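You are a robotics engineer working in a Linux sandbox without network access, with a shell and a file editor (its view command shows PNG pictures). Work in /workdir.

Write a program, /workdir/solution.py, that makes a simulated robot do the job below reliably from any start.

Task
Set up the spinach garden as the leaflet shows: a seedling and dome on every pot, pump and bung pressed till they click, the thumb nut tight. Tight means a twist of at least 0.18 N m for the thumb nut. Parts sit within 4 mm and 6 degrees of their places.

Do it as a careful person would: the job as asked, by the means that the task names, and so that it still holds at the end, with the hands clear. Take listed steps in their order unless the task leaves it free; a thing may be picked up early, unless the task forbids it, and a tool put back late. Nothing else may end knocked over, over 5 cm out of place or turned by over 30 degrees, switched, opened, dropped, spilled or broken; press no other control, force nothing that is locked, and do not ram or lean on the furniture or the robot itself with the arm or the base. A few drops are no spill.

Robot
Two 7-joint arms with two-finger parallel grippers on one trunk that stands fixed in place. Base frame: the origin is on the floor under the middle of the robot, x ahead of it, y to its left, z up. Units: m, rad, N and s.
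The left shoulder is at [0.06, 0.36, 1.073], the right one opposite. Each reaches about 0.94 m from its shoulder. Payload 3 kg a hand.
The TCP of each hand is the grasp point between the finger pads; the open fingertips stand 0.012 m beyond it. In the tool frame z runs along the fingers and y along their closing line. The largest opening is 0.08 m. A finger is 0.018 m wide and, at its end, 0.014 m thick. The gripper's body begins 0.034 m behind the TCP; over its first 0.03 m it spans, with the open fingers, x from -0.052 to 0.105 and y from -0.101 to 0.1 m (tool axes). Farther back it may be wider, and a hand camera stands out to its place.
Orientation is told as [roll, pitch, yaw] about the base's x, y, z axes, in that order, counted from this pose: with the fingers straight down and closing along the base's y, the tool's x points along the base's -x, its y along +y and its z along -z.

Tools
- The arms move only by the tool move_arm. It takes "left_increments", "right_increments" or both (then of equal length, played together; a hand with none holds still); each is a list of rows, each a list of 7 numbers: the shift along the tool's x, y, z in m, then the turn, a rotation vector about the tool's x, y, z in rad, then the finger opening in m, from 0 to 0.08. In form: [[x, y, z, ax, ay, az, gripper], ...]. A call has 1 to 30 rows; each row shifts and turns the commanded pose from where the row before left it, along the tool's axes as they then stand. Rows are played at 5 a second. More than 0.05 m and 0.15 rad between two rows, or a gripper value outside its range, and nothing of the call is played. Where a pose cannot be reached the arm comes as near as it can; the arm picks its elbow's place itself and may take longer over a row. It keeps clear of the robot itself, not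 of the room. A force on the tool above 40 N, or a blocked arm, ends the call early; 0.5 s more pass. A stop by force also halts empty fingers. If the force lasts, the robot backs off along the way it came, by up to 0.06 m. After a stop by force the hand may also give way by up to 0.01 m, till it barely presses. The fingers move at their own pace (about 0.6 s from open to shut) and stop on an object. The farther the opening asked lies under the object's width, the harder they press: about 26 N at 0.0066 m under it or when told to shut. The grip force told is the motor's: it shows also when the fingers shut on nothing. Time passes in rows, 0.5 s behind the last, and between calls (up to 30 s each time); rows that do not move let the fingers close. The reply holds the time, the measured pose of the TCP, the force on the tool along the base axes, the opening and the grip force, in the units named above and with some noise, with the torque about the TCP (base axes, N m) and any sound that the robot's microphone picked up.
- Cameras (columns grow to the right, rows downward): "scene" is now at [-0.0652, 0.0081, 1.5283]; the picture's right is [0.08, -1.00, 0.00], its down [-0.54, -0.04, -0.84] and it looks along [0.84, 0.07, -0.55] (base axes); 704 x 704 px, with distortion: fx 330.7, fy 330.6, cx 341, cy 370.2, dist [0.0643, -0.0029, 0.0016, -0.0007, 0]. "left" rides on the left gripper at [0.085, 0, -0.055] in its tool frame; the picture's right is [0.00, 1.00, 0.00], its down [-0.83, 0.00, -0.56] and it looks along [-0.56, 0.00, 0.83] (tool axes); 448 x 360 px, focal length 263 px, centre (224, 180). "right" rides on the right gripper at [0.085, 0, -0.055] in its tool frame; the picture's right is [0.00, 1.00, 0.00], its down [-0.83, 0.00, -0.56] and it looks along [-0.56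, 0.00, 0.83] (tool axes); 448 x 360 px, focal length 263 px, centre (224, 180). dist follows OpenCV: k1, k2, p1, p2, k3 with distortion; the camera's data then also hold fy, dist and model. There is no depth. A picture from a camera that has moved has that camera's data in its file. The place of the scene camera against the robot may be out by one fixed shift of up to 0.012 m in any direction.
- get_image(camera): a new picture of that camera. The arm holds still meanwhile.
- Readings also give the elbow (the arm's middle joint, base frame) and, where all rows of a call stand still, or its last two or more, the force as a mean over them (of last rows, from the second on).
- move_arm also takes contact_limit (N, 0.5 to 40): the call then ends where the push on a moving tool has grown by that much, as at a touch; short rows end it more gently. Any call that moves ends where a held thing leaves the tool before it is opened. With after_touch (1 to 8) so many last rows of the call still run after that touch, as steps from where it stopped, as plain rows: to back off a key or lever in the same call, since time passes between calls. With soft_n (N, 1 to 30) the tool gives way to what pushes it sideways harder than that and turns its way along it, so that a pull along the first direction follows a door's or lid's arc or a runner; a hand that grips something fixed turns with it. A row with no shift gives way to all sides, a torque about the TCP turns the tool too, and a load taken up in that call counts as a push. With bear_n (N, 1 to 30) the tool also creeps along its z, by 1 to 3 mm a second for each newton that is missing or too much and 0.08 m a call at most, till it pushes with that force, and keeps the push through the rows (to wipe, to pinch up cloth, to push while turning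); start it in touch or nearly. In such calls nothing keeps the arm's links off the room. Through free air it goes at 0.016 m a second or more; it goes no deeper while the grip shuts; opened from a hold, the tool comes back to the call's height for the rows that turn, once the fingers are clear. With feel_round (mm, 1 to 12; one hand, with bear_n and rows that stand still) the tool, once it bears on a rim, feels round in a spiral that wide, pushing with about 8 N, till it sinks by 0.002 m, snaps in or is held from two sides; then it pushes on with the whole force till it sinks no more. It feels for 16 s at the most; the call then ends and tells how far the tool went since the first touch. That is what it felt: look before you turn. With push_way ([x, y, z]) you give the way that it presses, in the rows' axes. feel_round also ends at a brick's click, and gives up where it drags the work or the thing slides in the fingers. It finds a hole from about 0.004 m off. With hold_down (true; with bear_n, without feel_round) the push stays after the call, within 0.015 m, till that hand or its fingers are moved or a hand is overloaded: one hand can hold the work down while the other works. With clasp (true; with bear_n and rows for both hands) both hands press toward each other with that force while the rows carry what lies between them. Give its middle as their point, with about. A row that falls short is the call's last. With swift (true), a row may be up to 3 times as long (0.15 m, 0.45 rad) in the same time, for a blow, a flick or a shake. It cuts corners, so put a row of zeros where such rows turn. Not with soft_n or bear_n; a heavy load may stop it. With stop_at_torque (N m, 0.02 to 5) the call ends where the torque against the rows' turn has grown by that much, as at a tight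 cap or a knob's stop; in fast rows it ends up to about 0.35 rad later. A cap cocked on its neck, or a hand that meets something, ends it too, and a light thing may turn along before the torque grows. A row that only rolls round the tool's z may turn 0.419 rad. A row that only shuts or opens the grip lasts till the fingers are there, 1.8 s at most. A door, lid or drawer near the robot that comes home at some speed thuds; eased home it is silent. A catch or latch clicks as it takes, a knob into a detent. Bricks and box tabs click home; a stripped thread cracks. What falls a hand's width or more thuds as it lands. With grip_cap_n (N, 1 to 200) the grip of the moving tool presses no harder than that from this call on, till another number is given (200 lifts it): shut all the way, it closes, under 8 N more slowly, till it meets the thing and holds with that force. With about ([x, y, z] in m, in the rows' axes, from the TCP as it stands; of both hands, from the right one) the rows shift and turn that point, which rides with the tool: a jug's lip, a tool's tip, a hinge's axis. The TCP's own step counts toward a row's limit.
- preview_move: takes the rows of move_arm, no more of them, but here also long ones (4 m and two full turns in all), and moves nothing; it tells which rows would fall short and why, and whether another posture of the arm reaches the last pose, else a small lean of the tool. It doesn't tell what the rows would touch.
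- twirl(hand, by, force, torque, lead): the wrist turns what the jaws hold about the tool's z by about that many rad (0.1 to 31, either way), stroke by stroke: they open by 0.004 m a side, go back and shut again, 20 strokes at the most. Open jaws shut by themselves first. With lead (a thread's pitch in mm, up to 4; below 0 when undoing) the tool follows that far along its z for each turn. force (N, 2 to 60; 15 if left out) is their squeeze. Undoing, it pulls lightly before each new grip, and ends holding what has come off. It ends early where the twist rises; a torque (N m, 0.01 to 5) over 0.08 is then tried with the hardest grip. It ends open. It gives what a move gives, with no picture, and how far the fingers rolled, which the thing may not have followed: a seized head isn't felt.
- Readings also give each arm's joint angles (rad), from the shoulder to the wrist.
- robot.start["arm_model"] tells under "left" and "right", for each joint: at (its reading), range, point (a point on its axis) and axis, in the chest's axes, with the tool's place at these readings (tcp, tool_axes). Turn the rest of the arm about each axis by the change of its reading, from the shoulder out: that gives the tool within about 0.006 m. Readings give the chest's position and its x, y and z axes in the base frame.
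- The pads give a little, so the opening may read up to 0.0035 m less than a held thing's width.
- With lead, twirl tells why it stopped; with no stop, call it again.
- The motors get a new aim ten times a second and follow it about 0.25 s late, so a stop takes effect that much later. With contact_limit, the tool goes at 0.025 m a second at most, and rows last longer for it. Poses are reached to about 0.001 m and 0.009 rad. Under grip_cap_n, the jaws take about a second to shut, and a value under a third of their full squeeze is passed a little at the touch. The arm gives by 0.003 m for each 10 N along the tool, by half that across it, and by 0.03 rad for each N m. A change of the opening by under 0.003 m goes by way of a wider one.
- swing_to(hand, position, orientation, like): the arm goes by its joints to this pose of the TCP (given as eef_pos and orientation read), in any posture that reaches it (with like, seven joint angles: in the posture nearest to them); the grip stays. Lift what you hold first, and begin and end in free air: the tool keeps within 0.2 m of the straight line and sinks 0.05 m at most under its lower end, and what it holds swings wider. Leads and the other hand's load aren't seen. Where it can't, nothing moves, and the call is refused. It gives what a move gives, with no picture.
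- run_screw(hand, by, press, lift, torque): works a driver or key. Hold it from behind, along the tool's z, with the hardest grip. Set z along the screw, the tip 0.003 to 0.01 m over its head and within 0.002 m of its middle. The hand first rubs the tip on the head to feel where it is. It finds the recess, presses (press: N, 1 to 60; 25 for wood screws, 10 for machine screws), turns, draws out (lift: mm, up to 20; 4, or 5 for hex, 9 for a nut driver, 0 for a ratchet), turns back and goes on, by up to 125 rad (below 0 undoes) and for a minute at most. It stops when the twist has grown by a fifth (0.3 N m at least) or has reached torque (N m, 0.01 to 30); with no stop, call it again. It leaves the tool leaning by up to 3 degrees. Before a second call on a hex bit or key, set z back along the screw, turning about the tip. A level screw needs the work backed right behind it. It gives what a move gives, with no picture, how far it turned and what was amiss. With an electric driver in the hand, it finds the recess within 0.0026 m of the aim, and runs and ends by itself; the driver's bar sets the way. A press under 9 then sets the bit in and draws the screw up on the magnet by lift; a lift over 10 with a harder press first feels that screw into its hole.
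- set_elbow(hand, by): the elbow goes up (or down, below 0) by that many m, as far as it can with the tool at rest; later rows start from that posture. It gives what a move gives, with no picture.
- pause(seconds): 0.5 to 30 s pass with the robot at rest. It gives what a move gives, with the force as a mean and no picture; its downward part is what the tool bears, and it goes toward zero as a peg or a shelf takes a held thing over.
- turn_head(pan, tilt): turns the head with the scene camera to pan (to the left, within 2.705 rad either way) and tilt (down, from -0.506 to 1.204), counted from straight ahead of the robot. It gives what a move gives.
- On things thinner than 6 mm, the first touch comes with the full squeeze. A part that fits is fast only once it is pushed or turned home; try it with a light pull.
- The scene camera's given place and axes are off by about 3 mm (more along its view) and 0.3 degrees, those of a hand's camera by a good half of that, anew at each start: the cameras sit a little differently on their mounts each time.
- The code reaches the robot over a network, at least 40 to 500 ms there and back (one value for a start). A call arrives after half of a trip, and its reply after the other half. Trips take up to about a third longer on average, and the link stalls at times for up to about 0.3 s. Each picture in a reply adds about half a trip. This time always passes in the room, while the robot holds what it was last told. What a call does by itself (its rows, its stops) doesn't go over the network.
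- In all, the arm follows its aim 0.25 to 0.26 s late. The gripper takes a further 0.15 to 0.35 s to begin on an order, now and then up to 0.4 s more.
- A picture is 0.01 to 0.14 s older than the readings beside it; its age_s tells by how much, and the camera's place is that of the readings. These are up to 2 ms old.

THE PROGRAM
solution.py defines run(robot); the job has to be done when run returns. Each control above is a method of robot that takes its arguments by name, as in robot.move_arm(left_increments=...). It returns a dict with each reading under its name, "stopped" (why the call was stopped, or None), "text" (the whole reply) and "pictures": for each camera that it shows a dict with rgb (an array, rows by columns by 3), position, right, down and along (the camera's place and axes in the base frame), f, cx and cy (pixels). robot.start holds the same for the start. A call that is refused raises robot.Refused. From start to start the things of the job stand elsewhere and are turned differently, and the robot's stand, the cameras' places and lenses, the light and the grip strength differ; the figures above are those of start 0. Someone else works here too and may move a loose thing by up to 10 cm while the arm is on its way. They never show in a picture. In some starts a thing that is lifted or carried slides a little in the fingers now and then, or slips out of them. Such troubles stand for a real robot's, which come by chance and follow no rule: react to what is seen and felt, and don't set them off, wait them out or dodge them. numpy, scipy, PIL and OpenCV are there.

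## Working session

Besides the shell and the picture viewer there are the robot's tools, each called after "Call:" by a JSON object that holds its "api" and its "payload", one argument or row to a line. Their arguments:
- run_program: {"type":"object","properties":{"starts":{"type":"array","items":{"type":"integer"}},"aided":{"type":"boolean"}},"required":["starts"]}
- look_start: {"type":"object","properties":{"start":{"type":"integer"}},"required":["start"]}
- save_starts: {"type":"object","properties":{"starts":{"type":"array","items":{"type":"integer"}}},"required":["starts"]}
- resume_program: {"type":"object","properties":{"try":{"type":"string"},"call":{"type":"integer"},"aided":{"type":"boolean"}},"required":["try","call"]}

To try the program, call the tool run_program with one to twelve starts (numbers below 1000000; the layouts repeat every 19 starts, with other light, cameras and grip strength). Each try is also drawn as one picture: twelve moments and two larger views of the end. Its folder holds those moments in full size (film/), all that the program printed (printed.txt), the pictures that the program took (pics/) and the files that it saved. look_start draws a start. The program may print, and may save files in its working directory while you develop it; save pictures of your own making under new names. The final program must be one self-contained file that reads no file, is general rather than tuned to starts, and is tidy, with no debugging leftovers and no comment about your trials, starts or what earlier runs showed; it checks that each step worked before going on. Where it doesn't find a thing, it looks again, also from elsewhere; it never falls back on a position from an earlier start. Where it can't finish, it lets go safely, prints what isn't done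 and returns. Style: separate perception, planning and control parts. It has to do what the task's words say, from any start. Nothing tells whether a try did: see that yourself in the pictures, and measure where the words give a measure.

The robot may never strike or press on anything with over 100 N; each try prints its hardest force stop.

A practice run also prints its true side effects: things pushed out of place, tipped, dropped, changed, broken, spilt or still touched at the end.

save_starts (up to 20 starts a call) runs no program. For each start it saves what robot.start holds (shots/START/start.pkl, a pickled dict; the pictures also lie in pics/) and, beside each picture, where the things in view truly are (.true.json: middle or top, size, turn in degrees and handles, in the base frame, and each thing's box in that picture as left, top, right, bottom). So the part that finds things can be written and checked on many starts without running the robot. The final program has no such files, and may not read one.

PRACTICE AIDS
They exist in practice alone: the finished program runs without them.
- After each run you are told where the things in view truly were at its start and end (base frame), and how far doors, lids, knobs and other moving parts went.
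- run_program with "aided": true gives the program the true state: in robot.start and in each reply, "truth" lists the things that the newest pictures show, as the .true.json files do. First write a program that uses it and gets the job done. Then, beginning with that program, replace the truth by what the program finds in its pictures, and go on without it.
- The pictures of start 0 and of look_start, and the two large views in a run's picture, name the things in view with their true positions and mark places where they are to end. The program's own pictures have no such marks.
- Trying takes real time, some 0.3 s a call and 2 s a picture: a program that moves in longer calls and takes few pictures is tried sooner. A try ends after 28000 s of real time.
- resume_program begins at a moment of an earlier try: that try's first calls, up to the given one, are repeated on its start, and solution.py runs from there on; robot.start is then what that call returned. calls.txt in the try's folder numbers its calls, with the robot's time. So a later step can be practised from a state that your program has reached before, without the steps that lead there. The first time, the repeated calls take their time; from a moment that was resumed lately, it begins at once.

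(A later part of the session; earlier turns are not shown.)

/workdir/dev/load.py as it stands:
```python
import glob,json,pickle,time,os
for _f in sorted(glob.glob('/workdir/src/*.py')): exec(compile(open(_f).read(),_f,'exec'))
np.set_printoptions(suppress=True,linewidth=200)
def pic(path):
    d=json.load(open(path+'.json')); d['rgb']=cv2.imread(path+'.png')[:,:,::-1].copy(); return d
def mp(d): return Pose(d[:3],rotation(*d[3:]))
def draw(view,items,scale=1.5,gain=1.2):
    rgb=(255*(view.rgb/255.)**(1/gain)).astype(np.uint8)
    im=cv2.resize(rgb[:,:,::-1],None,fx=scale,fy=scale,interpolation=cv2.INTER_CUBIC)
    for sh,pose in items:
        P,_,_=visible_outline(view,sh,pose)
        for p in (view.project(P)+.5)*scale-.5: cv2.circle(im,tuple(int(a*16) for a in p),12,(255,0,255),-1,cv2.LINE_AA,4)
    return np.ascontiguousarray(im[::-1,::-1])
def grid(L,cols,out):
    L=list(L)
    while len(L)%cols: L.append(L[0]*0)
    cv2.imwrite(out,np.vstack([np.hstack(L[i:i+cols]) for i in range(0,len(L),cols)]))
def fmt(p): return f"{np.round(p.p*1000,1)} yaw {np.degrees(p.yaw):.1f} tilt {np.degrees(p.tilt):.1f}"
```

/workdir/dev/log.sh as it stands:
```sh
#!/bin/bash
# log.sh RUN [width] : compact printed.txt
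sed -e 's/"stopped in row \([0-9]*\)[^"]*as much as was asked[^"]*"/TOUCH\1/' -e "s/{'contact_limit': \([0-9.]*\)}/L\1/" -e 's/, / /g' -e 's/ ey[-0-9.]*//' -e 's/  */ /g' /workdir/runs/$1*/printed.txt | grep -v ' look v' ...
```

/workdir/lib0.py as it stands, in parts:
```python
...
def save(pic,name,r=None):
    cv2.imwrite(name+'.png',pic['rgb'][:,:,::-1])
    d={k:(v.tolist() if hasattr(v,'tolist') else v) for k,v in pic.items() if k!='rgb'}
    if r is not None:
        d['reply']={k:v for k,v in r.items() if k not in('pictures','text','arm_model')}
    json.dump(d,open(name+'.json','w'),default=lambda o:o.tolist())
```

```bash
cd /workdir; cat src/f_job.py
```

```text
# =============================================================================
# Control: the job
# =============================================================================

ATTEMPTS = 6
NUT_PITCH, NUT_TWIST, NUT_STROKE = 1 * MM, 0.26, 1.8


class Job:
    """The steps of the work, each with its checks."""

    def __init__(self, robot):
        self.robot = robot
        self.arms = {side: Arm(robot, side) for side in SHOULDERS}
        self.steps = leaflet_steps()
        self.layout = None
        self.step = None        # the step in hand
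        self.grip = None        # pose of the held part in the tool frame
        self.imprint = None     # how it looked there

    # --- Moving about ---

    def travel(self, arm, goal, opening=None):
        """Goes up, across and down to a pose, keeping to the front of the tray, away from the post."""
        height = max(TABLE + (0.12 if arm.held_width else 0.16), arm.aim.p[2], goal.p[2])
        if self.layout.has(POST) and apart(arm.pose, goal) > 0.03 and not arm.held_width:
            height = max(height, TABLE + 0.27)
        way = [arm.aim.at_height(height), goal.at_height(height)]
        if arm.side == "right" and not self.layout.has(POST) and apart(*way) > 0.03 and height < TABLE + 0.24:
            tray = self.layout.tray
            way[1:1] = [Pose(tray @ np.minimum(tray.inverse() @ pose.p, (0.125, 1, 1)), pose.R) for pose in way]
        arm.move(*way, goal, opening=opening, rest=2)

    def park(self, arm):
        self.travel(arm, self.layout.parking(arm.side), WIDE_OPEN)

    # --- Finding things ---

    def survey(self):
        """Finds the deck, the tank and the tray."""
        views = {}
        for side, arm in self.arms.items():
            picture = self.robot.start["pictures"][side]
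            arm.mount = mount_from_fingers(picture, arm.width) or Pose()
            views[side] = View(picture, arm.width, arm.mount)
        poses = []
        for shape, side, guess, turn in ((TANK, "left", upright(0.8, 0, TABLE), 0.6),
                                         (TRAY, "right", upright(0.66, -0.3, TABLE + TRAY_LEVEL), 0.3),
                                         (DECK, "left", upright(0.72, 0.3, TABLE + DECK_LEVEL), 0.35)):
            poses.append(search(views[side], shape, guess, 0.18, turn)[0].pose)
        self.layout = Layout(self.steps, *poses)

    def hunt(self, step):
        """Looks for a part that is not where it was thought to be."""
        arm, layout, shape = self.arms[step.handling.side], self.layout, step.shape
        near = layout.loose[step]
        near = Pose((near.p + layout.tank.p) / 2 if apart(near, layout.tank) > 0.1 else near.p, near.R)
        others = [pose for _, pose in layout.parts(but=step)]
        for yaw in (0.0, QUARTER, -QUARTER):
            self.travel(arm, viewpoint(arm.side, (*near.p[:2], TABLE), 0.38, yaw), WIDE_OPEN)
            view, found = arm.look(), []
            levels = {layout.home(step).p[2]} if shape in (DECK, LAMP) else {TABLE, TABLE + TRAY_LEVEL, layout.level_at(layout.tank.p)}
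            for level in levels:
                def allowed(pose):
                    return (all(apart(pose, other) > 0.02 for other in others)
                            and (shape in (DECK, LAMP) or abs(layout.level_at(pose.p) - level) < MM))

                found += search(view, shape, upright(*near.p[:2], level, near.yaw), 0.2, 0 if shape.is_round else 0.7,
                                layout.things(but=step), allowed=allowed)
            best = max(found, key=lambda sighting: sighting.merit, default=None)
            if best and best.merit > SURE:
                layout.loose[step] = best.pose
                return
        raise Trouble("it is nowhere to be seen")

    def update_tank(self, view, covers=(), doubt=0.0):
        """Finds the tank anew; returns how far it was off. A change within the view's doubt is not believed."""
        layout = self.layout
        before, shape = layout.tank, layout.tank_shape()
        pose = locate(view, shape, before, layout.parts(but=self.step) + list(covers), plain=1.0)
        if pose is None:
            found = search(view, shape, before, 0.12, 0.6, covers)
            if not found or found[0].match < SURE:
                raise Trouble("the tank is not to be seen")
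            pose = found[0].pose
        change = apart(before, pose) + 0.1 * abs(pose.yaw - before.yaw)
        if change > doubt:
            layout.tank = pose
        return change

    # --- The tank ---

    def pull_tank(self):
        """Draws the tank within reach, with the open fingers behind its front wall."""
        arm, layout = self.arms["left"], self.layout

        def hook(tank, x, z):
            return tool_pose(tank @ (x, 0, z), tank.yaw, lean)

        goal = layout.work_place()
        for _ in range(4):
            lean = lean_to_reach("left", layout.tank @ (-0.04, 0, 0.07), layout.tank.yaw)
            arm.move(hook(layout.tank, -0.04, 0.125), opening=WIDE_OPEN)
            if self.update_tank(arm.look()) < 0.005:
                break
        start = layout.tank
        arm.move(hook(start, -0.04, 0.095))
        if arm.descend((TABLE + 0.068, 0.004)):
            raise Trouble("the fingers met something over the tank")
        way = [upright(*(start.p + share * (goal.p - start.p)), start.yaw + turn * wrap(goal.yaw - start.yaw))
               for share, turn in ((0, 0), (0.5, 0.8), (1, 1))]
        arm.move(*[hook(tank, -0.054, 0.068) for tank in way], step=0.012)
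        arm.move(hook(goal, -0.04, 0.068), hook(goal, -0.04, 0.125), viewpoint("left", goal @ (0, 0, 0.076), 0.24))
        layout.tank = goal
        self.update_tank(arm.look())
        self.park(arm)

    # --- Picking up ---

    def approach(self, step):
        """Brings the open fingers over a loose part; returns the grasp, planned on a picture from there."""
        how, layout = step.handling, self.layout
        arm = self.arms[how.side]
        for _ in range(5):
            part = layout.loose[step]
            hover = plan_grasp(step, part, layout).at_height(part.p[2] + max(how.top, 0.045) + TIP + 0.02)
            self.travel(arm, hover, WIDE_OPEN if step.shape in (DECK, LAMP) else how.opening)
            seen = locate(arm.look(), step.shape, part, layout.things(but=step))
            if seen is None:
                self.hunt(step)
                continue
            layout.loose[step] = seen
            grasp = plan_grasp(step, seen, layout)
            if apart(grasp, hover) < 0.012 and abs(heading(grasp) - heading(hover)) < 0.15:
                return grasp
        raise Trouble("it could not be found for sure")

    def pick(self, step):
        how = step.handling
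        arm = self.arms[how.side]
        grasp = self.approach(step)
        part = self.layout.loose[step]
        arm.move(grasp.at_height(part.p[2] + how.top + TIP + 0.008), opening=how.opening, step=0.02)
        if arm.descend((grasp.p[2], 0.004)) and arm.pose.p[2] > grasp.p[2] + 0.002:
            raise Trouble("the fingers met something beside it")
        for _ in range(3):
            if arm.pose.p[2] < grasp.p[2] - 0.9 * MM:
                arm.rise(arm.aim.p[2] + MM)
        arm.grasp(how.width, how.squeeze)
        self.grip = squared_grip(step, arm.pose, part)
        self.imprint = Imprint(arm.look(), step.shape, self.grip)
        arm.rise(arm.aim.p[2] + 0.04, step=0.01)

    def check_grip(self, view, step):
        """Follows a part that has slid in the fingers; True if it has."""
        print("    slide", step.name, round(self.imprint.share_found(view, Pose()), 2), self.imprint.across.sum())
        return False

    # --- Setting in ---

    def holding(self, seat, height):
        """Tool pose that holds the part a height over its seat."""
        return seat.moved(z=height) @ self.grip.inverse()

    def find_lamp(self, view, covers=()):
        """Sighting of the lamp on the post, where it has some play."""
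        tank = self.layout.tank
        pivot = tank @ self.steps[-1].seat
        guess = (tank @ self.steps[-2].seat).nudged(np.array([-0.002, 0, 0, 0, -0.025, 0]), pivot)
        return fit(view, LAMP, guess, ON_TENON, pivot, covers, reaches=(8, 5, 3, 2, 1.5))

    def pot_offset(self, view, step, held):
        """How far the pot under a seedling or dome stands off the middle of its hole."""
        pot = next(other for other in self.steps if other.shape is POT and other.number == step.number)
        seat = self.layout.tank @ pot.seat
        seen = fit(view, POT, seat, covers=self.layout.things(but=pot) + held)
        return seen.pose.p - seat.p if seen.match > SURE and apart(seen.pose, seat) < 3 * MM else np.zeros(3)

    def carry(self, step):
        """Brings the held part over its seat, and returns the seat as seen from there."""
        how, layout = step.handling, self.layout
        arm = self.arms[how.side]
        for _ in range(4):
            seat = plan_seating(step, layout.tank @ step.seat, self.grip, layout)
            self.travel(arm, self.holding(seat, how.hover))
            view = arm.look()
            slid = self.check_grip(view, step)
            held = [(step.shape, view.tool @ self.grip)]
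            if step.shape is NUT:
                lamp = self.find_lamp(view, held)
                if lamp.match > 0.4:
                    return Pose(lamp.pose @ (*np.array(LAMP_HOLE) * MM, 0), seat.R).at_height(seat.p[2])
            tank_view, doubt = (self.arms["right"].look(), 0.004) if how.side == "left" else (view, 0.0)
            if self.update_tank(tank_view, held, doubt) < 0.005:
                seat = plan_seating(step, layout.tank @ step.seat, self.grip, layout)
                return seat.moved(*self.pot_offset(view, step, held)) if step.shape in (SEEDLING, DOME) else seat
        raise Trouble("the tank does not stay put")

    def insert(self, step, seat):
        """Lowers the held part into its place, trying round about if it lands on the rim; returns the gap left."""
        how = step.handling
        arm, misses, bias = self.arms[how.side], [], np.zeros(2)
        clicks = step.shape in (PUMP, BUNG)
        for _ in range(14):
            wanted = next_offset(misses, how.play)
            seated = self.holding(seat.moved(*(wanted - bias)), 0)
            floor = seated.p[2]
            arm.move(seated.moved(z=how.entry + 0.012), step=0.02)
            touched = arm.descend((floor + how.entry + 0.003, 3 * MM), (floor + how.entry - 0.003, MM),
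                                  (floor + 0.003, 3 * MM), (floor - 0.005, MM))
            gap = arm.pose.p[2] - floor
            print("gap", step.name, round(gap * 1000, 1), np.round((arm.pose @ self.grip.p - seat.p)[:2] * 1000, 1), np.round(wanted * 1000, 1))
            if not arm.clicked if clicks else 2 * MM < gap < how.entry - 2.5 * MM and step.shape is not NUT:
                touched = arm.descend((floor - 0.010, MM), limit=15 if clicks else 5)
                gap = arm.pose.p[2] - floor
                print("pressed", step.name, round(gap * 1000, 1))
            if arm.clicked if clicks else touched and gap < (8 * MM if step.shape is NUT else 2.5 * MM):
                return gap
            missed = (arm.pose @ self.grip.p - seat.p)[:2]
            bias += 0.6 * (missed - wanted)
            arm.rise(floor + how.entry + 0.012)
            misses = [] if self.check_grip(arm.look(), step) else misses + [missed]
        raise Trouble("it does not go in")

    def tighten(self, step, seat, gap):
        """Screws the nut down stroke by stroke till it is tight, then squares the lamp that has turned with it."""
        arm, opening = self.arms["right"], step.handling.opening
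        axis = (seat.p + (self.layout.tank @ step.seat).p) / 2 + (0, 0, step.handling.point[2])
        for _ in range(22):
            free = True
            while (left := heading(arm.pose) + NUT_STROKE) > 0.1:
                angle = left if free else 0.08
                arm.roll(angle, 0.15 if free else 0.04, NUT_PITCH, **({"stop_at_torque": 0.1} if free else {}))
                free = free and not arm.stopped
                if arm.twist > NUT_TWIST:
                    twist = arm.twist
                    arm.play(arm.still(2))
                    if twist + arm.twist > 2 * NUT_TWIST:
                        self.square_lamp(arm)
                        return
            arm.set_fingers(opening)
            gap = max(0.0, gap - NUT_PITCH * NUT_STROKE / np.pi)
            arm.roll(-(NUT_STROKE - heading(arm.pose)), 0.4)
            arm.move(tool_pose(axis + (0, 0, gap), NUT_STROKE), rest=2)
            arm.grasp(step.handling.width)
        raise Trouble("it does not get tight")

    def square_lamp(self, arm):
        arm.roll(-0.04, 0.02)
        view = arm.look()
        lamp = self.find_lamp(view, [(NUT, upright(*(view.tool.p - (0, 0, 0.017))))])
        if lamp.match > SURE:
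            arm.roll(np.clip(lamp.pose.yaw - self.layout.tank.yaw, -0.04, -0.001), 0.02)

    def let_go(self, step, seat):
        """Opens the fingers, draws back and looks whether the part sits."""
        how, layout = step.handling, self.layout
        arm = self.arms[how.side]
        arm.set_fingers(how.opening)
        layout.loose[step] = seat
        arm.rise(seat.p[2] + how.top + TIP + 0.03)
        if step.shape is PUMP:
            self.park(arm)
        view = arm.look()
        seen = self.find_lamp(view) if step.shape is LAMP else fit(view, step.shape, seat, covers=layout.things(but=step))
        if seen.match < 0.5 or apart(seen.pose, seat) > 0.005:
            raise Trouble("it does not sit in its place")
        print("seen", step.name, np.round((seen.pose.p - seat.p) * 1000, 1), round(np.degrees(seen.pose.tilt), 1), round(seen.match, 2))
        if step.shape in (PUMP, BUNG) and not arm.clicked:
            raise Trouble("it came loose again")
        del layout.loose[step]
        layout.fitted.append(step)
        if how.side == "left" or step.shape in (POST, NUT):
            self.park(arm)

    def complete(self, step):
        """Fits a part, starting anew when something goes wrong."""
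        arm = self.arms[step.handling.side]
        self.step = step
        for left in reversed(range(ATTEMPTS)):
            try:
                return self.fit_part(step)
            except Trouble as trouble:
                print("TROUBLE", step.name, trouble)
                if not left or arm.held_width:
                    raise
                arm.move(arm.aim.at_height(max(arm.aim.p[2] + 0.03, TABLE + 0.16)), opening=step.handling.opening)

    def fit_part(self, step):
        arm = self.arms[step.handling.side]
        self.pick(step)
        seat = self.carry(step)
        arm.clicked = False
        gap = self.insert(step, seat)
        if step.shape is NUT:
            self.tighten(step, seat, gap)
        self.let_go(step, seat)

    def work(self):
        self.survey()
        self.pull_tank()
        for step in self.steps:
            self.complete(step)


def run(robot):
    Job(robot).work()
```

```bash
cd /workdir; bash dev/log.sh 025_start8 200 | head -70; cat dev/hooks.py dev/run0.py dev/show.py
```

```text
 search r180 0.9s tank: [828.2 23. 740. ] y-0.6 t0.0 d[28.2 23. -0. ] m0.67 v0.76
 search r180 1.5s tray: [ 607.6 -260.9 748. ] y-1.0 t0.0 d[-52.4 39.1 -0. ] m0.89 v1.00
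 search r180 0.4s deck: [684.1 315. 756. ] y2.4 t0.0 d[-35.9 15. 0. ] m1.00 v1.00
 #1 t6.4 l 10 p[786.8 24.7 866.8] o[0.002 -0.097 -0.014] F[-0.1 -0.5 0.2] M[0.0 0.01 0.0] w80.1/0.1 
 fit tank: [828.9 22.5 740. ] y-0.7 t0.0 d[ 0.7 -0.4 0. ] m0.53 v0.71
 search r7 0.2s tank: [832.9 22.5 740. ] y-0.7 t0.0 d[ 4.7 -0.5 0. ] m0.86 v0.72
 #3 t8.8 l 1 p[792.0 23.8 835.9] o[0.0 -0.101 -0.014] F[0.2 0.8 1.0] M[0.01 -0.01 -0.03] w80.1/0.0 
 #4 t11.0 l 7 L3.0 p[791.7 23.5 807.3] o[0.002 -0.099 -0.014] F[-0.5 -0.2 -0.4] M[0.0 0.01 -0.02] w80.1/0.1 
 #5 t15.7 l 20 p[586.0 24.9 809.5] o[0.0 -0.105 0.002] F[6.1 -0.5 2.5] M[-0.04 -0.02 0.05] w80.0/0.1 
 #6 t17.7 l 6 p[587.3 25.4 959.1] o[0.0 0.001 -0.002] F[1.0 0.4 0.0] M[-0.03 0.05 0.02] w80.1/0.0 
 fit tank: [636.4 24.9 740. ] y0.1 t0.0 d[-1.2 -0.6 -0. ] m0.67 v1.00
 search r7 0.2s tank: [640.3 24.9 740. ] y0.1 t0.0 d[ 2.7 -0.6 0. ] m0.87 v1.00
 #8 t21.5 l 12 p[633.0 312.9 990.7] o[0.0 0.003 -0.002] F[0.14 0.43 -0.18] M[-0.04 0.01 0.0] w80.1/0.0 
== pump (after call 8)
 #9 t26.9 r 17 p[807.7 -367.5 826.2] o[0.0 -0.002 -0.016] F[-0.16 0.12 -0.42] M[-0.02 0.01 -0.04] w23.6/0.2 
 fit pump: [ 810.3 -366.4 748. ] y-0.0 t0.0 d[ 1.3 0.1 -0. ] m0.09 v1.00
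 search pump 0.007 nothing
 #11 t31.4 r 16 p[596.8 -173.0 998.7] o[0.0 0.003 -0.003] F[-0.31 0.37 0.09] M[0.02 0.03 0.02] w80.1/0.1 
 search pump 0.2 nothing
 search r200 1.1s pump: [ 654.4 -214.1 748. ] y47.1 t0.0 d[-70.2 -43.3 0. ] m0.40 v0.83
 #13 t38.4 r 16 p[724.3 -298.6 998.6] o[-0.001 0.002 1.572] F[-0.02 -0.19 -0.16] M[-0.02 0.0 0.03] w80.1/0.2 
 search r200 1.1s pump: [ 525.5 -315.6 740. ] y-2.7 t0.0 d[-199.1 -144.8 -0. ] m0.50 v1.00
 search r200 1.1s pump: [ 874. -373. 748.] y-18.3 t0.0 d[ 149.4 -202.2 -0. ] m0.97 v0.59
 #15 t46.9 r 22 p[873.5 -374.4 825.4] o[-0.002 -0.178 -0.317] F[0.36 -0.05 -0.78] M[0.0 0.03 -0.01] w23.9/0.1 
 fit pump: [ 874.2 -372.3 748. ] y-18.6 t0.0 d[ 0.2 0.6 -0. ] m0.83 v1.00
 #17 t48.2 r 1 p[874.4 -373.2 812.7] o[-0.002 -0.178 -0.327] F[-0.4 -1.3 -0.9] M[0.0 -0.01 0.04] w23.9/0.1 
 #18 t49.7 r 6 L3.0 p[874.5 -373.0 810.7] o[0.002 -0.176 -0.326] F[-0.1 -1.9 -0.1] M[0.06 -0.04 0.01] w23.9/0.0 [TOUCH3]
TROUBLE pump the fingers met something beside it
 #19 t51.1 r 3 p[874.3 -371.5 899.8] o[-0.002 -0.178 -0.324] F[0.1 -0.2 -1.3] M[-0.03 0.03 0.0] w23.9/0.1 
 #20 t53.0 r 6 p[875.7 -372.5 824.3] o[0.0 -0.176 -0.326] F[0.05 -0.69 -0.48] M[-0.01 0.03 -0.03] w23.9/0.1 
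 fit pump: [ 874.3 -372. 748. ] y-18.4 t0.0 d[ 0.1 0.4 -0. ] m0.89 v1.00
 #22 t54.5 r 1 p[876.0 -372.5 811.4] o[0.005 -0.175 -0.321] F[0.1 -1.2 -0.4] M[0.13 0.03 -0.04] w23.9/0.1 
 #23 t55.8 r 6 L3.0 p[875.3 -372.7 808.3] o[0.004 -0.175 -0.319] F[0.2 -1.5 -0.7] M[0.03 0.03 -0.09] w23.9/0.1 [TOUCH3]
TROUBLE pump the fingers met something beside it
 #24 t57.2 r 3 p[874.7 -371.0 899.2] o[0.004 -0.175 -0.319] F[-0.4 -0.3 0.4] M[0.02 0.0 0.03] w23.9/0.0 
 #25 t59.2 r 6 p[874.3 -372.3 825.7] o[0.004 -0.175 -0.319] F[0.41 0.18 -0.19] M[0.0 -0.02 0.0] w23.9/0.1 
 fit pump: [ 874.7 -371.5 748. ] y-18.4 t0.0 d[ 0.3 0.5 -0. ] m0.90 v1.00
 #27 t60.6 r 1 p[874.2 -372.0 812.1] o[0.004 -0.173 -0.319] F[-1.2 -1.8 -0.3] M[0.06 -0.03 0.06] w23.9/0.0 
 #28 t62.0 r 6 L3.0 p[875.3 -372.1 809.3] o[0.005 -0.175 -0.319] F[0.2 -1.3 -0.1] M[0.03 0.01 0.02] w23.9/0.1 [TOUCH3]
TROUBLE pump the fingers met something beside it
 #29 t63.4 r 3 p[874.8 -370.4 898.8] o[0.004 -0.175 -0.319] F[0.1 -0.8 -0.9] M[-0.03 0.03 -0.02] w23.9/0.1 
 #30 t65.3 r 6 p[874.7 -372.7 824.5] o[0.004 -0.175 -0.319] F[0.28 0.07 -0.17] M[0.01 0.01 -0.02] w23.9/0.0 
 fit pump: [ 874.5 -371.4 748. ] y-18.4 t0.0 d[-0.2 0.1 -0. ] m0.80 v1.00
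 #32 t66.8 r 1 p[874.8 -372.0 811.7] o[-0.002 -0.175 -0.319] F[0.2 -2.5 0.6] M[0.14 0.01 -0.08] w23.9/0.0 
 #33 t68.1 r 6 L3.0 p[874.8 -372.1 809.3] o[0.003 -0.171 -0.319] F[0.1 -0.6 0.0] M[-0.01 0.03 -0.05] w23.9/0.1 [TOUCH3]
TROUBLE pump the fingers met something beside it
 #34 t69.7 r 3 p[875.2 -371.7 902.2] o[0.0 -0.173 -0.319] F[-0.1 0.4 0.2] M[-0.03 0.03 -0.01] w23.9/0.0 
 #35 t71.7 r 6 p[874.8 -371.1 825.9] o[0.003 -0.171 -0.321] F[0.42 -1.29 -0.2] M[0.14 -0.02 -0.04] w23.9/0.1 
 fit pump: [ 874.8 -371. 748. ] y-18.2 t0.0 d[ 0.4 0.3 -0. ] m0.81 v1.00
 #37 t73.1 r 1 p[874.9 -372.1 811.9] o[-0.003 -0.175 -0.319] F[-0.6 -1.3 -0.3] M[0.05 -0.02 0.03] w23.9/0.1 
 #38 t74.4 r 6 L3.0 p[875.7 -371.7 810.1] o[-0.002 -0.175 -0.319] F[0.0 -4.3 -0.8] M[0.02 0.01 -0.04] w23.9/0.1 [TOUCH3]
TROUBLE pump the fingers met something beside it
 #39 t75.8 r 3 p[876.6 -369.7 900.5] o[-0.005 -0.175 -0.319] F[0.0 0.0 -1.3] M[0.05 0.02 -0.02] w23.9/0.0 
 #40 t77.8 r 6 p[876.4 -370.8 825.8] o[-0.002 -0.175 -0.321] F[0.72 -1.07 -0.32] M[0.03 -0.02 0.01] w23.9/0.0 
 fit pump: [ 875.1 -370.2 748. ] y-18.0 t0.0 d[ 0.3 0.9 -0. ] m0.82 v1.00
 #42 t79.2 r 1 p[875.5 -371.5 812.6] o[-0.002 -0.199 -0.312] F[-0.7 -2.4 -0.3] M[0.12 0.0 -0.04] w23.9/0.1 
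 #43 t80.6 r 6 L3.0 p[875.8 -371.0 811.0] o[0.004 -0.198 -0.318] F[1.2 -3.3 0.3] M[0.16 0.05 -0.17] w23.9/0.0 [TOUCH3]
TROUBLE pump the fingers met something beside it
FAILED in run
 job.complete(step)
 ~~~~~~~~~~~~^^^^^^
 File "solution.py" line 1175 in complete
 return self.fit_part(step)
 ~~~~~~~~~~~~~^^^^^^
 File "solution.py" line 1184 in fit_part
 self.pick(step)
 ~~~~~~~~~^^^^^^
 File "solution.py" line 1038 in pick
 raise Trouble("the fingers met something beside it")
<run_path>.Trouble: the fingers met something beside it

# ============================ DEV HOOKS (never in the final file) ============================
import json as _json, time as _time, pickle as _pickle, traceback as _tb
np.set_printoptions(suppress=True, linewidth=200)
_S = dict(calls=0, views=0, robot=None)
def _fmt(p): return f"{np.round(p.p*1000,1)} y{np.degrees(p.yaw):.1f} t{np.degrees(p.tilt):.1f}"
class _Robot:
    def __init__(s, r): s._r = r; s.start = r.start; s.Refused = r.Refused
    def __getattr__(s, n):
        f = getattr(s._r, n)
        def g(**k):
            r = f(**k); _S['calls'] += 1
            if 'left the tool' in str(r.get('stopped')): _S['slip'] = 1
            if n == 'get_image':
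                if _S.get('slip') and r.get('truth'): _truth(r, 1)
                _S['pic'] = r['pictures'][k['camera']]; _S['cam'] = k['camera']; return r
            h = k.get('hand') or ('left' if 'left_increments' in k else 'right')
            o = {a: (np.round(b, 2).tolist() if a == 'push_way' else b) for a, b in k.items() if 'incr' not in a and a != 'hand'}
            nrows = len(k.get(h + '_increments', []))
            extra = [l for l in r['text'].split('\n') if not l.startswith(('time:', 'left_', 'right_', 'chest', 'head', 'left joints', 'right joints')) and l.strip()]
            print(f"  #{_S['calls']} t{r['time']} {h[0]} {n if n!='move_arm' else nrows} {o or ''} p{np.round(np.array(r[h+'_eef_pos'])*1000,1).tolist()} o{r[h+'_orientation']} F{r.get(h+'_mean force', r[h+'_wrist_force'])} M{r[h+'_moment']} w{r[h+'_gripper_width']*1000:.1f}/{r[h+'_gripper_force']} ey{r[h+'_elbow'][1]:.2f}", extra or '')
            return r
        return g
_look = Arm.look
def _look2(self):
    v = _look(self); v.tag = f"v{_S['calls']:03d}{self.side[0]}"; v.items = {}
    d = {k: (x.tolist() if hasattr(x, 'tolist') else x) for k, x in _S['pic'].items() if k != 'rgb'}
    d.update(opening=self.width, mount=[self.mount.p.tolist(), self.mount.R.tolist()], reading=[self.pose.p.tolist(), self.pose.R.tolist()], fits=[])
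    v.meta = d
    cv2.imwrite(v.tag + '.png', v.rgb[:, :, ::-1]); _json.dump(d, open(v.tag + '.json', 'w'))
    print(f"  #{_S['calls']} look {v.tag} tool-reading {np.round((v.tool.p-self.pose.p)*1000,2)} {np.round(rotation_vector(v.tool.R@self.pose.R.T)*1000,1)}")
    return v
Arm.look = _look2
def _log(kind, view, shape, guess, s):
    print(f"    {kind} {shape.name}: {_fmt(s.pose)} d{np.round((s.pose.p-guess.p)*1000,1)} m{s.match:.2f} v{s.in_view:.2f}")
    if hasattr(view, 'meta'):
        view.meta['fits'].append([shape.name, s.pose.p.tolist(), s.pose.R.tolist(), s.match, kind, guess.p.tolist(), guess.R.tolist()])
        _json.dump(view.meta, open(view.tag + '.json', 'w'))
_fit, _search = fit, search
def fit(view, shape, pose, *a, **k):
    s = _fit(view, shape, pose, *a, **k)
    if not _S.get('in'): _log('fit', view, shape, pose, s)
    return s
def search(view, shape, guess, radius, *a, **k):
    _S['in'] = True; t = _time.process_time()
    try: S = _search(view, shape, guess, radius, *a, **k)
    finally: _S['in'] = False
    if S: _log(f'search r{radius*1000:.0f} {_time.process_time()-t:.1f}s', view, shape, guess, S[0])
    else: print('    search', shape.name, radius, 'nothing')
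    return S
def _truth(r, odd=0):
    t = r.get('truth') or []
    for x in t.get('things', []) if isinstance(t, dict) else t:
        if not odd or x['tilt'] > 3: print('   TRUE', x['name'], x['centre'], x['yaw'], x['tilt'])
def _enc(o):
    if isinstance(o, Pose): return {'P': [o.p.tolist(), o.R.tolist()]}
    if isinstance(o, Step): return {'S': o.name}
    if isinstance(o, Layout): return {'L': _enc(vars(o))}
    if isinstance(o, (list, tuple)): return [_enc(x) for x in o]
    if isinstance(o, dict): return {'D': [[_enc(k), _enc(v)] for k, v in o.items()]}
    if isinstance(o, (np.floating, np.bool_)): return o.item()
    return o
def _dec(o, steps):
    if isinstance(o, list): return [_dec(x, steps) for x in o]
    if isinstance(o, dict):
        if 'P' in o: return Pose(o['P'][0], np.array(o['P'][1]))
        if 'S' in o: return next(s for s in steps if s.name == o['S'])
        if 'L' in o:
            l = Layout.__new__(Layout); vars(l).update(_dec(o['L'], steps)); return l
        return {_dec(k, steps): _dec(v, steps) for k, v in o['D']}
    return o
def _save(job, name):
    st = {k: _enc(v) for k, v in vars(job).items() if k not in ('robot', 'arms', 'steps', 'imprint')}
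    st['arms'] = {h: [_enc(a.mount), a.opening, a.held_width] for h, a in job.arms.items()}; st['calls'] = _S['calls']
    _json.dump(st, open(f"state_{name.replace(' ', '')}.json", 'w')); print(f"== {name} (after call {_S['calls']})")
def _restore(job, st):
    for k, v in st.items():
        if k == 'arms':
            for h, (m, o, w) in v.items(): a = job.arms[h]; a.mount = _dec(m, job.steps); a.opening = o; a.held_width = w
        elif k == 'calls': _S['calls'] = v
        else: setattr(job, k, _dec(v, job.steps))
def run(robot):
    job = Job(_Robot(robot))
    try:
        if STATE: _restore(job, STATE)
        else:
            job.survey(); job.pull_tank()
        for step in job.steps:
            if step in job.layout.fitted: continue
            _save(job, step.name)
            if step.name == STOP: break
            job.complete(step)
        print('ALL DONE')
    except Exception:
        print('FAILED', _tb.format_exc()[-400:])
        for a in job.arms.values():
            a.held_width = None
            a.play(a.still(5)); a.look()
        try:
            a = job.arms[step.handling.side]; p = a.pose.p
            a.move(a.pose.at_height(max(p[2], 1.02)))
            job.travel(a, viewpoint(a.side, (p[0], p[1], TABLE), .42)); a.look()
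        except Exception as e: print(e)
        _truth(robot.get_image(camera='scene'), 1)
    pass
# show.py rundir cols scale tags...  -> tmp/a.png with the logged fits drawn
from load import *
import sys
run=sys.argv[1]; cols=int(sys.argv[2]); sc=float(sys.argv[3]); L=[]
SH={v.name:v for v in list(globals().values()) if isinstance(v,Shape)}
def loadv(f):
    d=pic(f); return d,View(d,d['opening'],Pose(d['mount'][0],np.array(d['mount'][1])))
if __name__=='__main__':
  fs=sorted(glob.glob(f'/workdir/runs/{run}*/v*.json'))
  for f in fs:
    n=int(os.path.basename(f)[1:-6]); ok=not sys.argv[4:]
    for a in sys.argv[4:]:
        lo,_,hi=a.partition('-'); ok|=int(lo)<=n<=int(hi or lo)
    if not ok: continue
    d,v=loadv(f[:-5]); last={}
    for x in d['fits']: last[x[0]]=x
    im=draw(v,[(SH[x[0]],Pose(x[1],np.array(x[2]))) for x in last.values() if x[0] in SH and not os.environ.get('RAW')],sc)
    cv2.putText(im,os.path.basename(f)[:-5],(3,12),0,.45,(0,255,255),1); L.append(im)
  grid(L,cols,'/workdir/tmp/a.png')
```

```bash
cd /workdir/dev; RAW=1 python3 show.py 025_start8 3 1 10 12 14 16 21 46-52; ls ../runs/025_start8 ../runs/025_start8/film
```

```text
../runs/025_start8:
calls.txt
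film
film.png
pics
printed.txt
solution.py
state_pump.json
v002l.json
v002l.png
v007l.json
v007l.png
v010r.json
v010r.png
v012r.json
v012r.png
v014r.json
v014r.png
v016r.json
v016r.png
v021r.json
v021r.png
v026r.json
v026r.png
v031r.json
v031r.png
v036r.json
v036r.png
v041r.json
v041r.png
v045l.json
v045l.png
v047r.json
v047r.png
v050r.json
v050r.png

../runs/025_start8/film:
00_0s.png
01_6s.png
02_22s.png
03_27s.png
04_38s.png
05_53s.png
06_59s.png
07_72s.png
08_78s.png
09_85s.png
10_90s.png
11_90s.png
```

View /workdir/tmp/a.png

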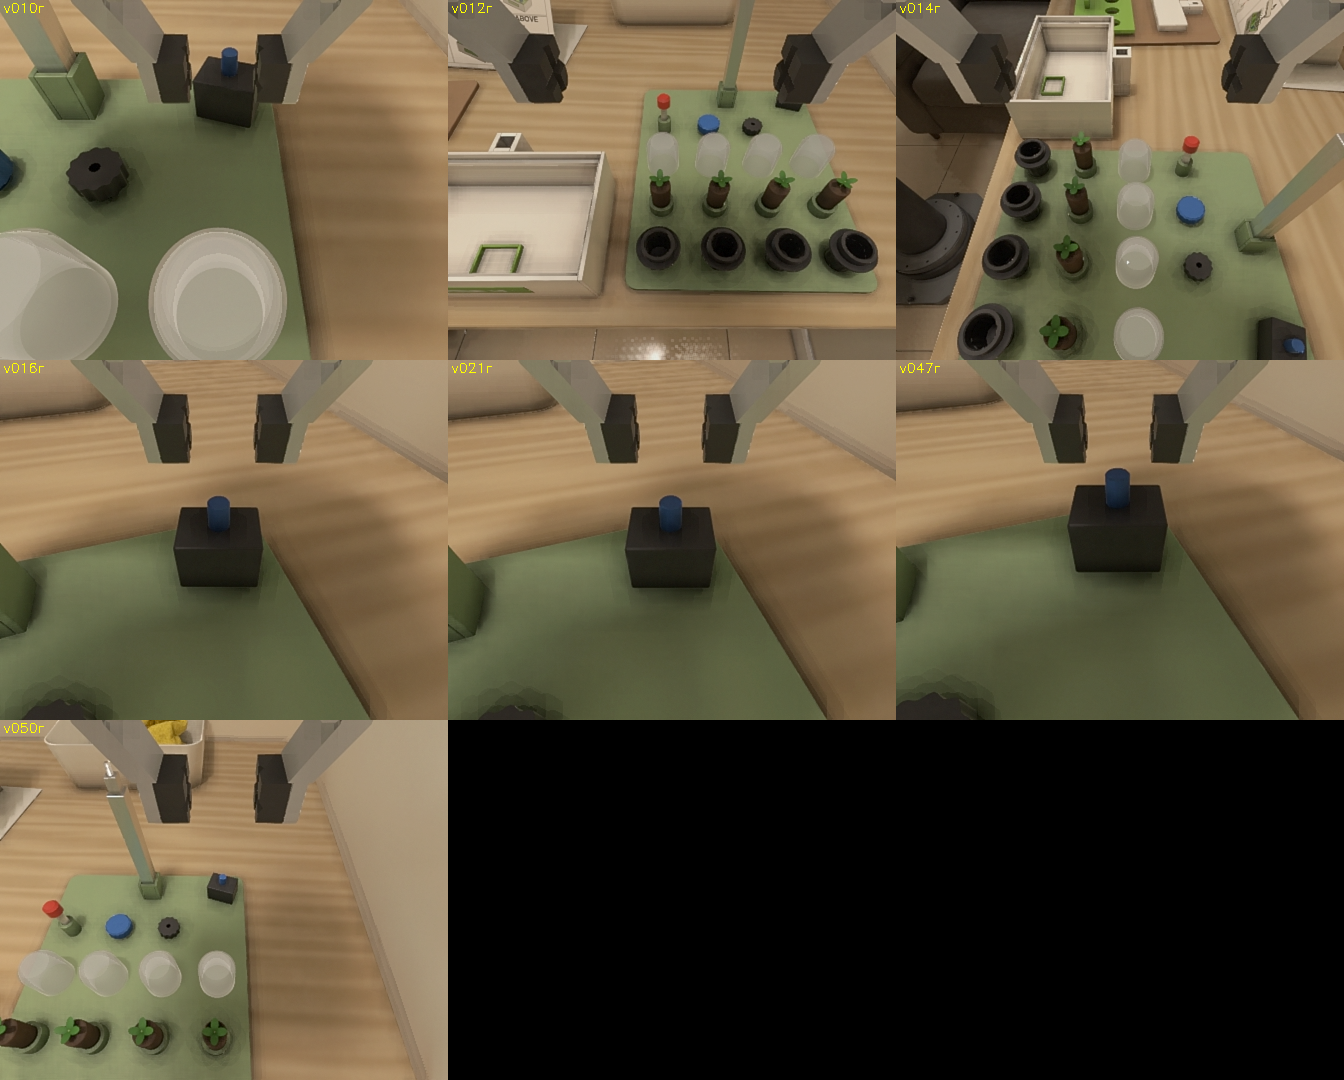

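```bash
cd /workdir; python3 -c "
from PIL import Image
a=Image.open('runs/025_start8/film/05_53s.png'); print(a.size)
b=Image.open('runs/025_start8/film/04_38s.png')
o=Image.new('RGB',(a.width*2,a.height)); o.paste(a,(0,0)); o.paste(b,(a.width,0)); o.save('tmp/a.png')"; python3 - <<'E'
import pickle
s=pickle.load(open('/workdir/shots/0/start.pkl','rb'))
print(s.keys())
import json; print(json.dumps(s['arm_model']['right']))
E
cat dev/t7.py dev/load.py
```

```text
(640, 400)
dict_keys(['stopped', 'text', 'time', 'left_eef_pos', 'left_orientation', 'left_wrist_force', 'left_moment', 'left_gripper_width', 'left_gripper_force', 'left_joint angles', 'left_elbow', 'right_eef_pos', 'right_orientation', 'right_wrist_force', 'right_moment', 'right_gripper_width', 'right_gripper_force', 'right_joint angles', 'right_elbow', 'chest position', 'chest axes', 'head pan, tilt', 'pictures', 'arm_model'])
{"at": [0.09861, -0.22846, 0.10367, 2.39896, 0.02827, 0.97005, 0.18413], "range": [[-2.86234, 2.86234], [-1.72788, 1.72788], [-2.86234, 2.86234], [0.10472, 3.03687], [-2.86234, 2.86234], [-0.57596, 3.12414], [-3.64774, 2.07694]], "point": [[0.06, -0.36, 0.0], [0.06, -0.36, 0.0], [-0.0112, -0.367, 0.3078], [0.0675, -0.3507, 0.3264], [0.4243, -0.282, 0.1773], [0.4243, -0.282, 0.1773], [0.5109, -0.266, 0.0703]], "axis": [[0.0, 0.0, 1.0], [-0.0985, 0.9951, 0.0], [-0.2253, -0.0223, 0.974], [-0.1983, 0.9799, -0.0234], [0.8111, 0.1506, -0.5652], [-0.1826, 0.9832, -0.0001], [0.0, -0.0001, -1.0]], "slides": [false, false, false, false, false, false, false], "tcp": [0.5109, -0.266, -0.0297], "tool_axes": [[-1.0, 0.0004, 0.0], [0.0004, 1.0, -0.0001], [0.0, -0.0001, -1.0]]}
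from load import *
steps=leaflet_steps()
lay=Layout(steps,upright(.638,.02,.74,-.026),upright(.607,-.27,.748,-.017),upright(.667,.342,.756,-.087))
for s in steps:
    t=time.time(); part=lay.loose[s]; g=plan_grasp(s,part,lay); n=in_the_way(g,s.handling.opening,lay.obstacles(but=s))
    grip=squared_grip(s,g,part); del lay.loose[s]
    seat=plan_seating(s,lay.tank@s.seat,grip,lay); tool=seat@grip.inverse()
    print(s.name,round(heading(g),2),round(g.R[0,2],2),n,round(stretch(s.handling.side,g),3),'|',round(heading(tool),2),in_the_way(tool,s.handling.opening,lay.obstacles(but=s)),round(stretch(s.handling.side,tool),3),round(time.time()-t,2))
    lay.fitted.append(s)
m=[]
for k in range(10): m.append(next_offset(m,.001))
print(np.round(np.array(m)*1000,1).tolist())
import glob,json,pickle,time,os
for _f in sorted(glob.glob('/workdir/src/*.py')): exec(compile(open(_f).read(),_f,'exec'))
np.set_printoptions(suppress=True,linewidth=200)
def pic(path):
    d=json.load(open(path+'.json')); d['rgb']=cv2.imread(path+'.png')[:,:,::-1].copy(); return d
def mp(d): return Pose(d[:3],rotation(*d[3:]))
def draw(view,items,scale=1.5,gain=1.2):
    rgb=(255*(view.rgb/255.)**(1/gain)).astype(np.uint8)
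    im=cv2.resize(rgb[:,:,::-1],None,fx=scale,fy=scale,interpolation=cv2.INTER_CUBIC)
    for sh,pose in items:
        P,_,_=visible_outline(view,sh,pose)
        for p in (view.project(P)+.5)*scale-.5: cv2.circle(im,tuple(int(a*16) for a in p),12,(255,0,255),-1,cv2.LINE_AA,4)
    return np.ascontiguousarray(im[::-1,::-1])
def grid(L,cols,out):
    L=list(L)
    while len(L)%cols: L.append(L[0]*0)
    cv2.imwrite(out,np.vstack([np.hstack(L[i:i+cols]) for i in range(0,len(L),cols)]))
def fmt(p): return f"{np.round(p.p*1000,1)} yaw {np.degrees(p.yaw):.1f} tilt {np.degrees(p.tilt):.1f}"
```

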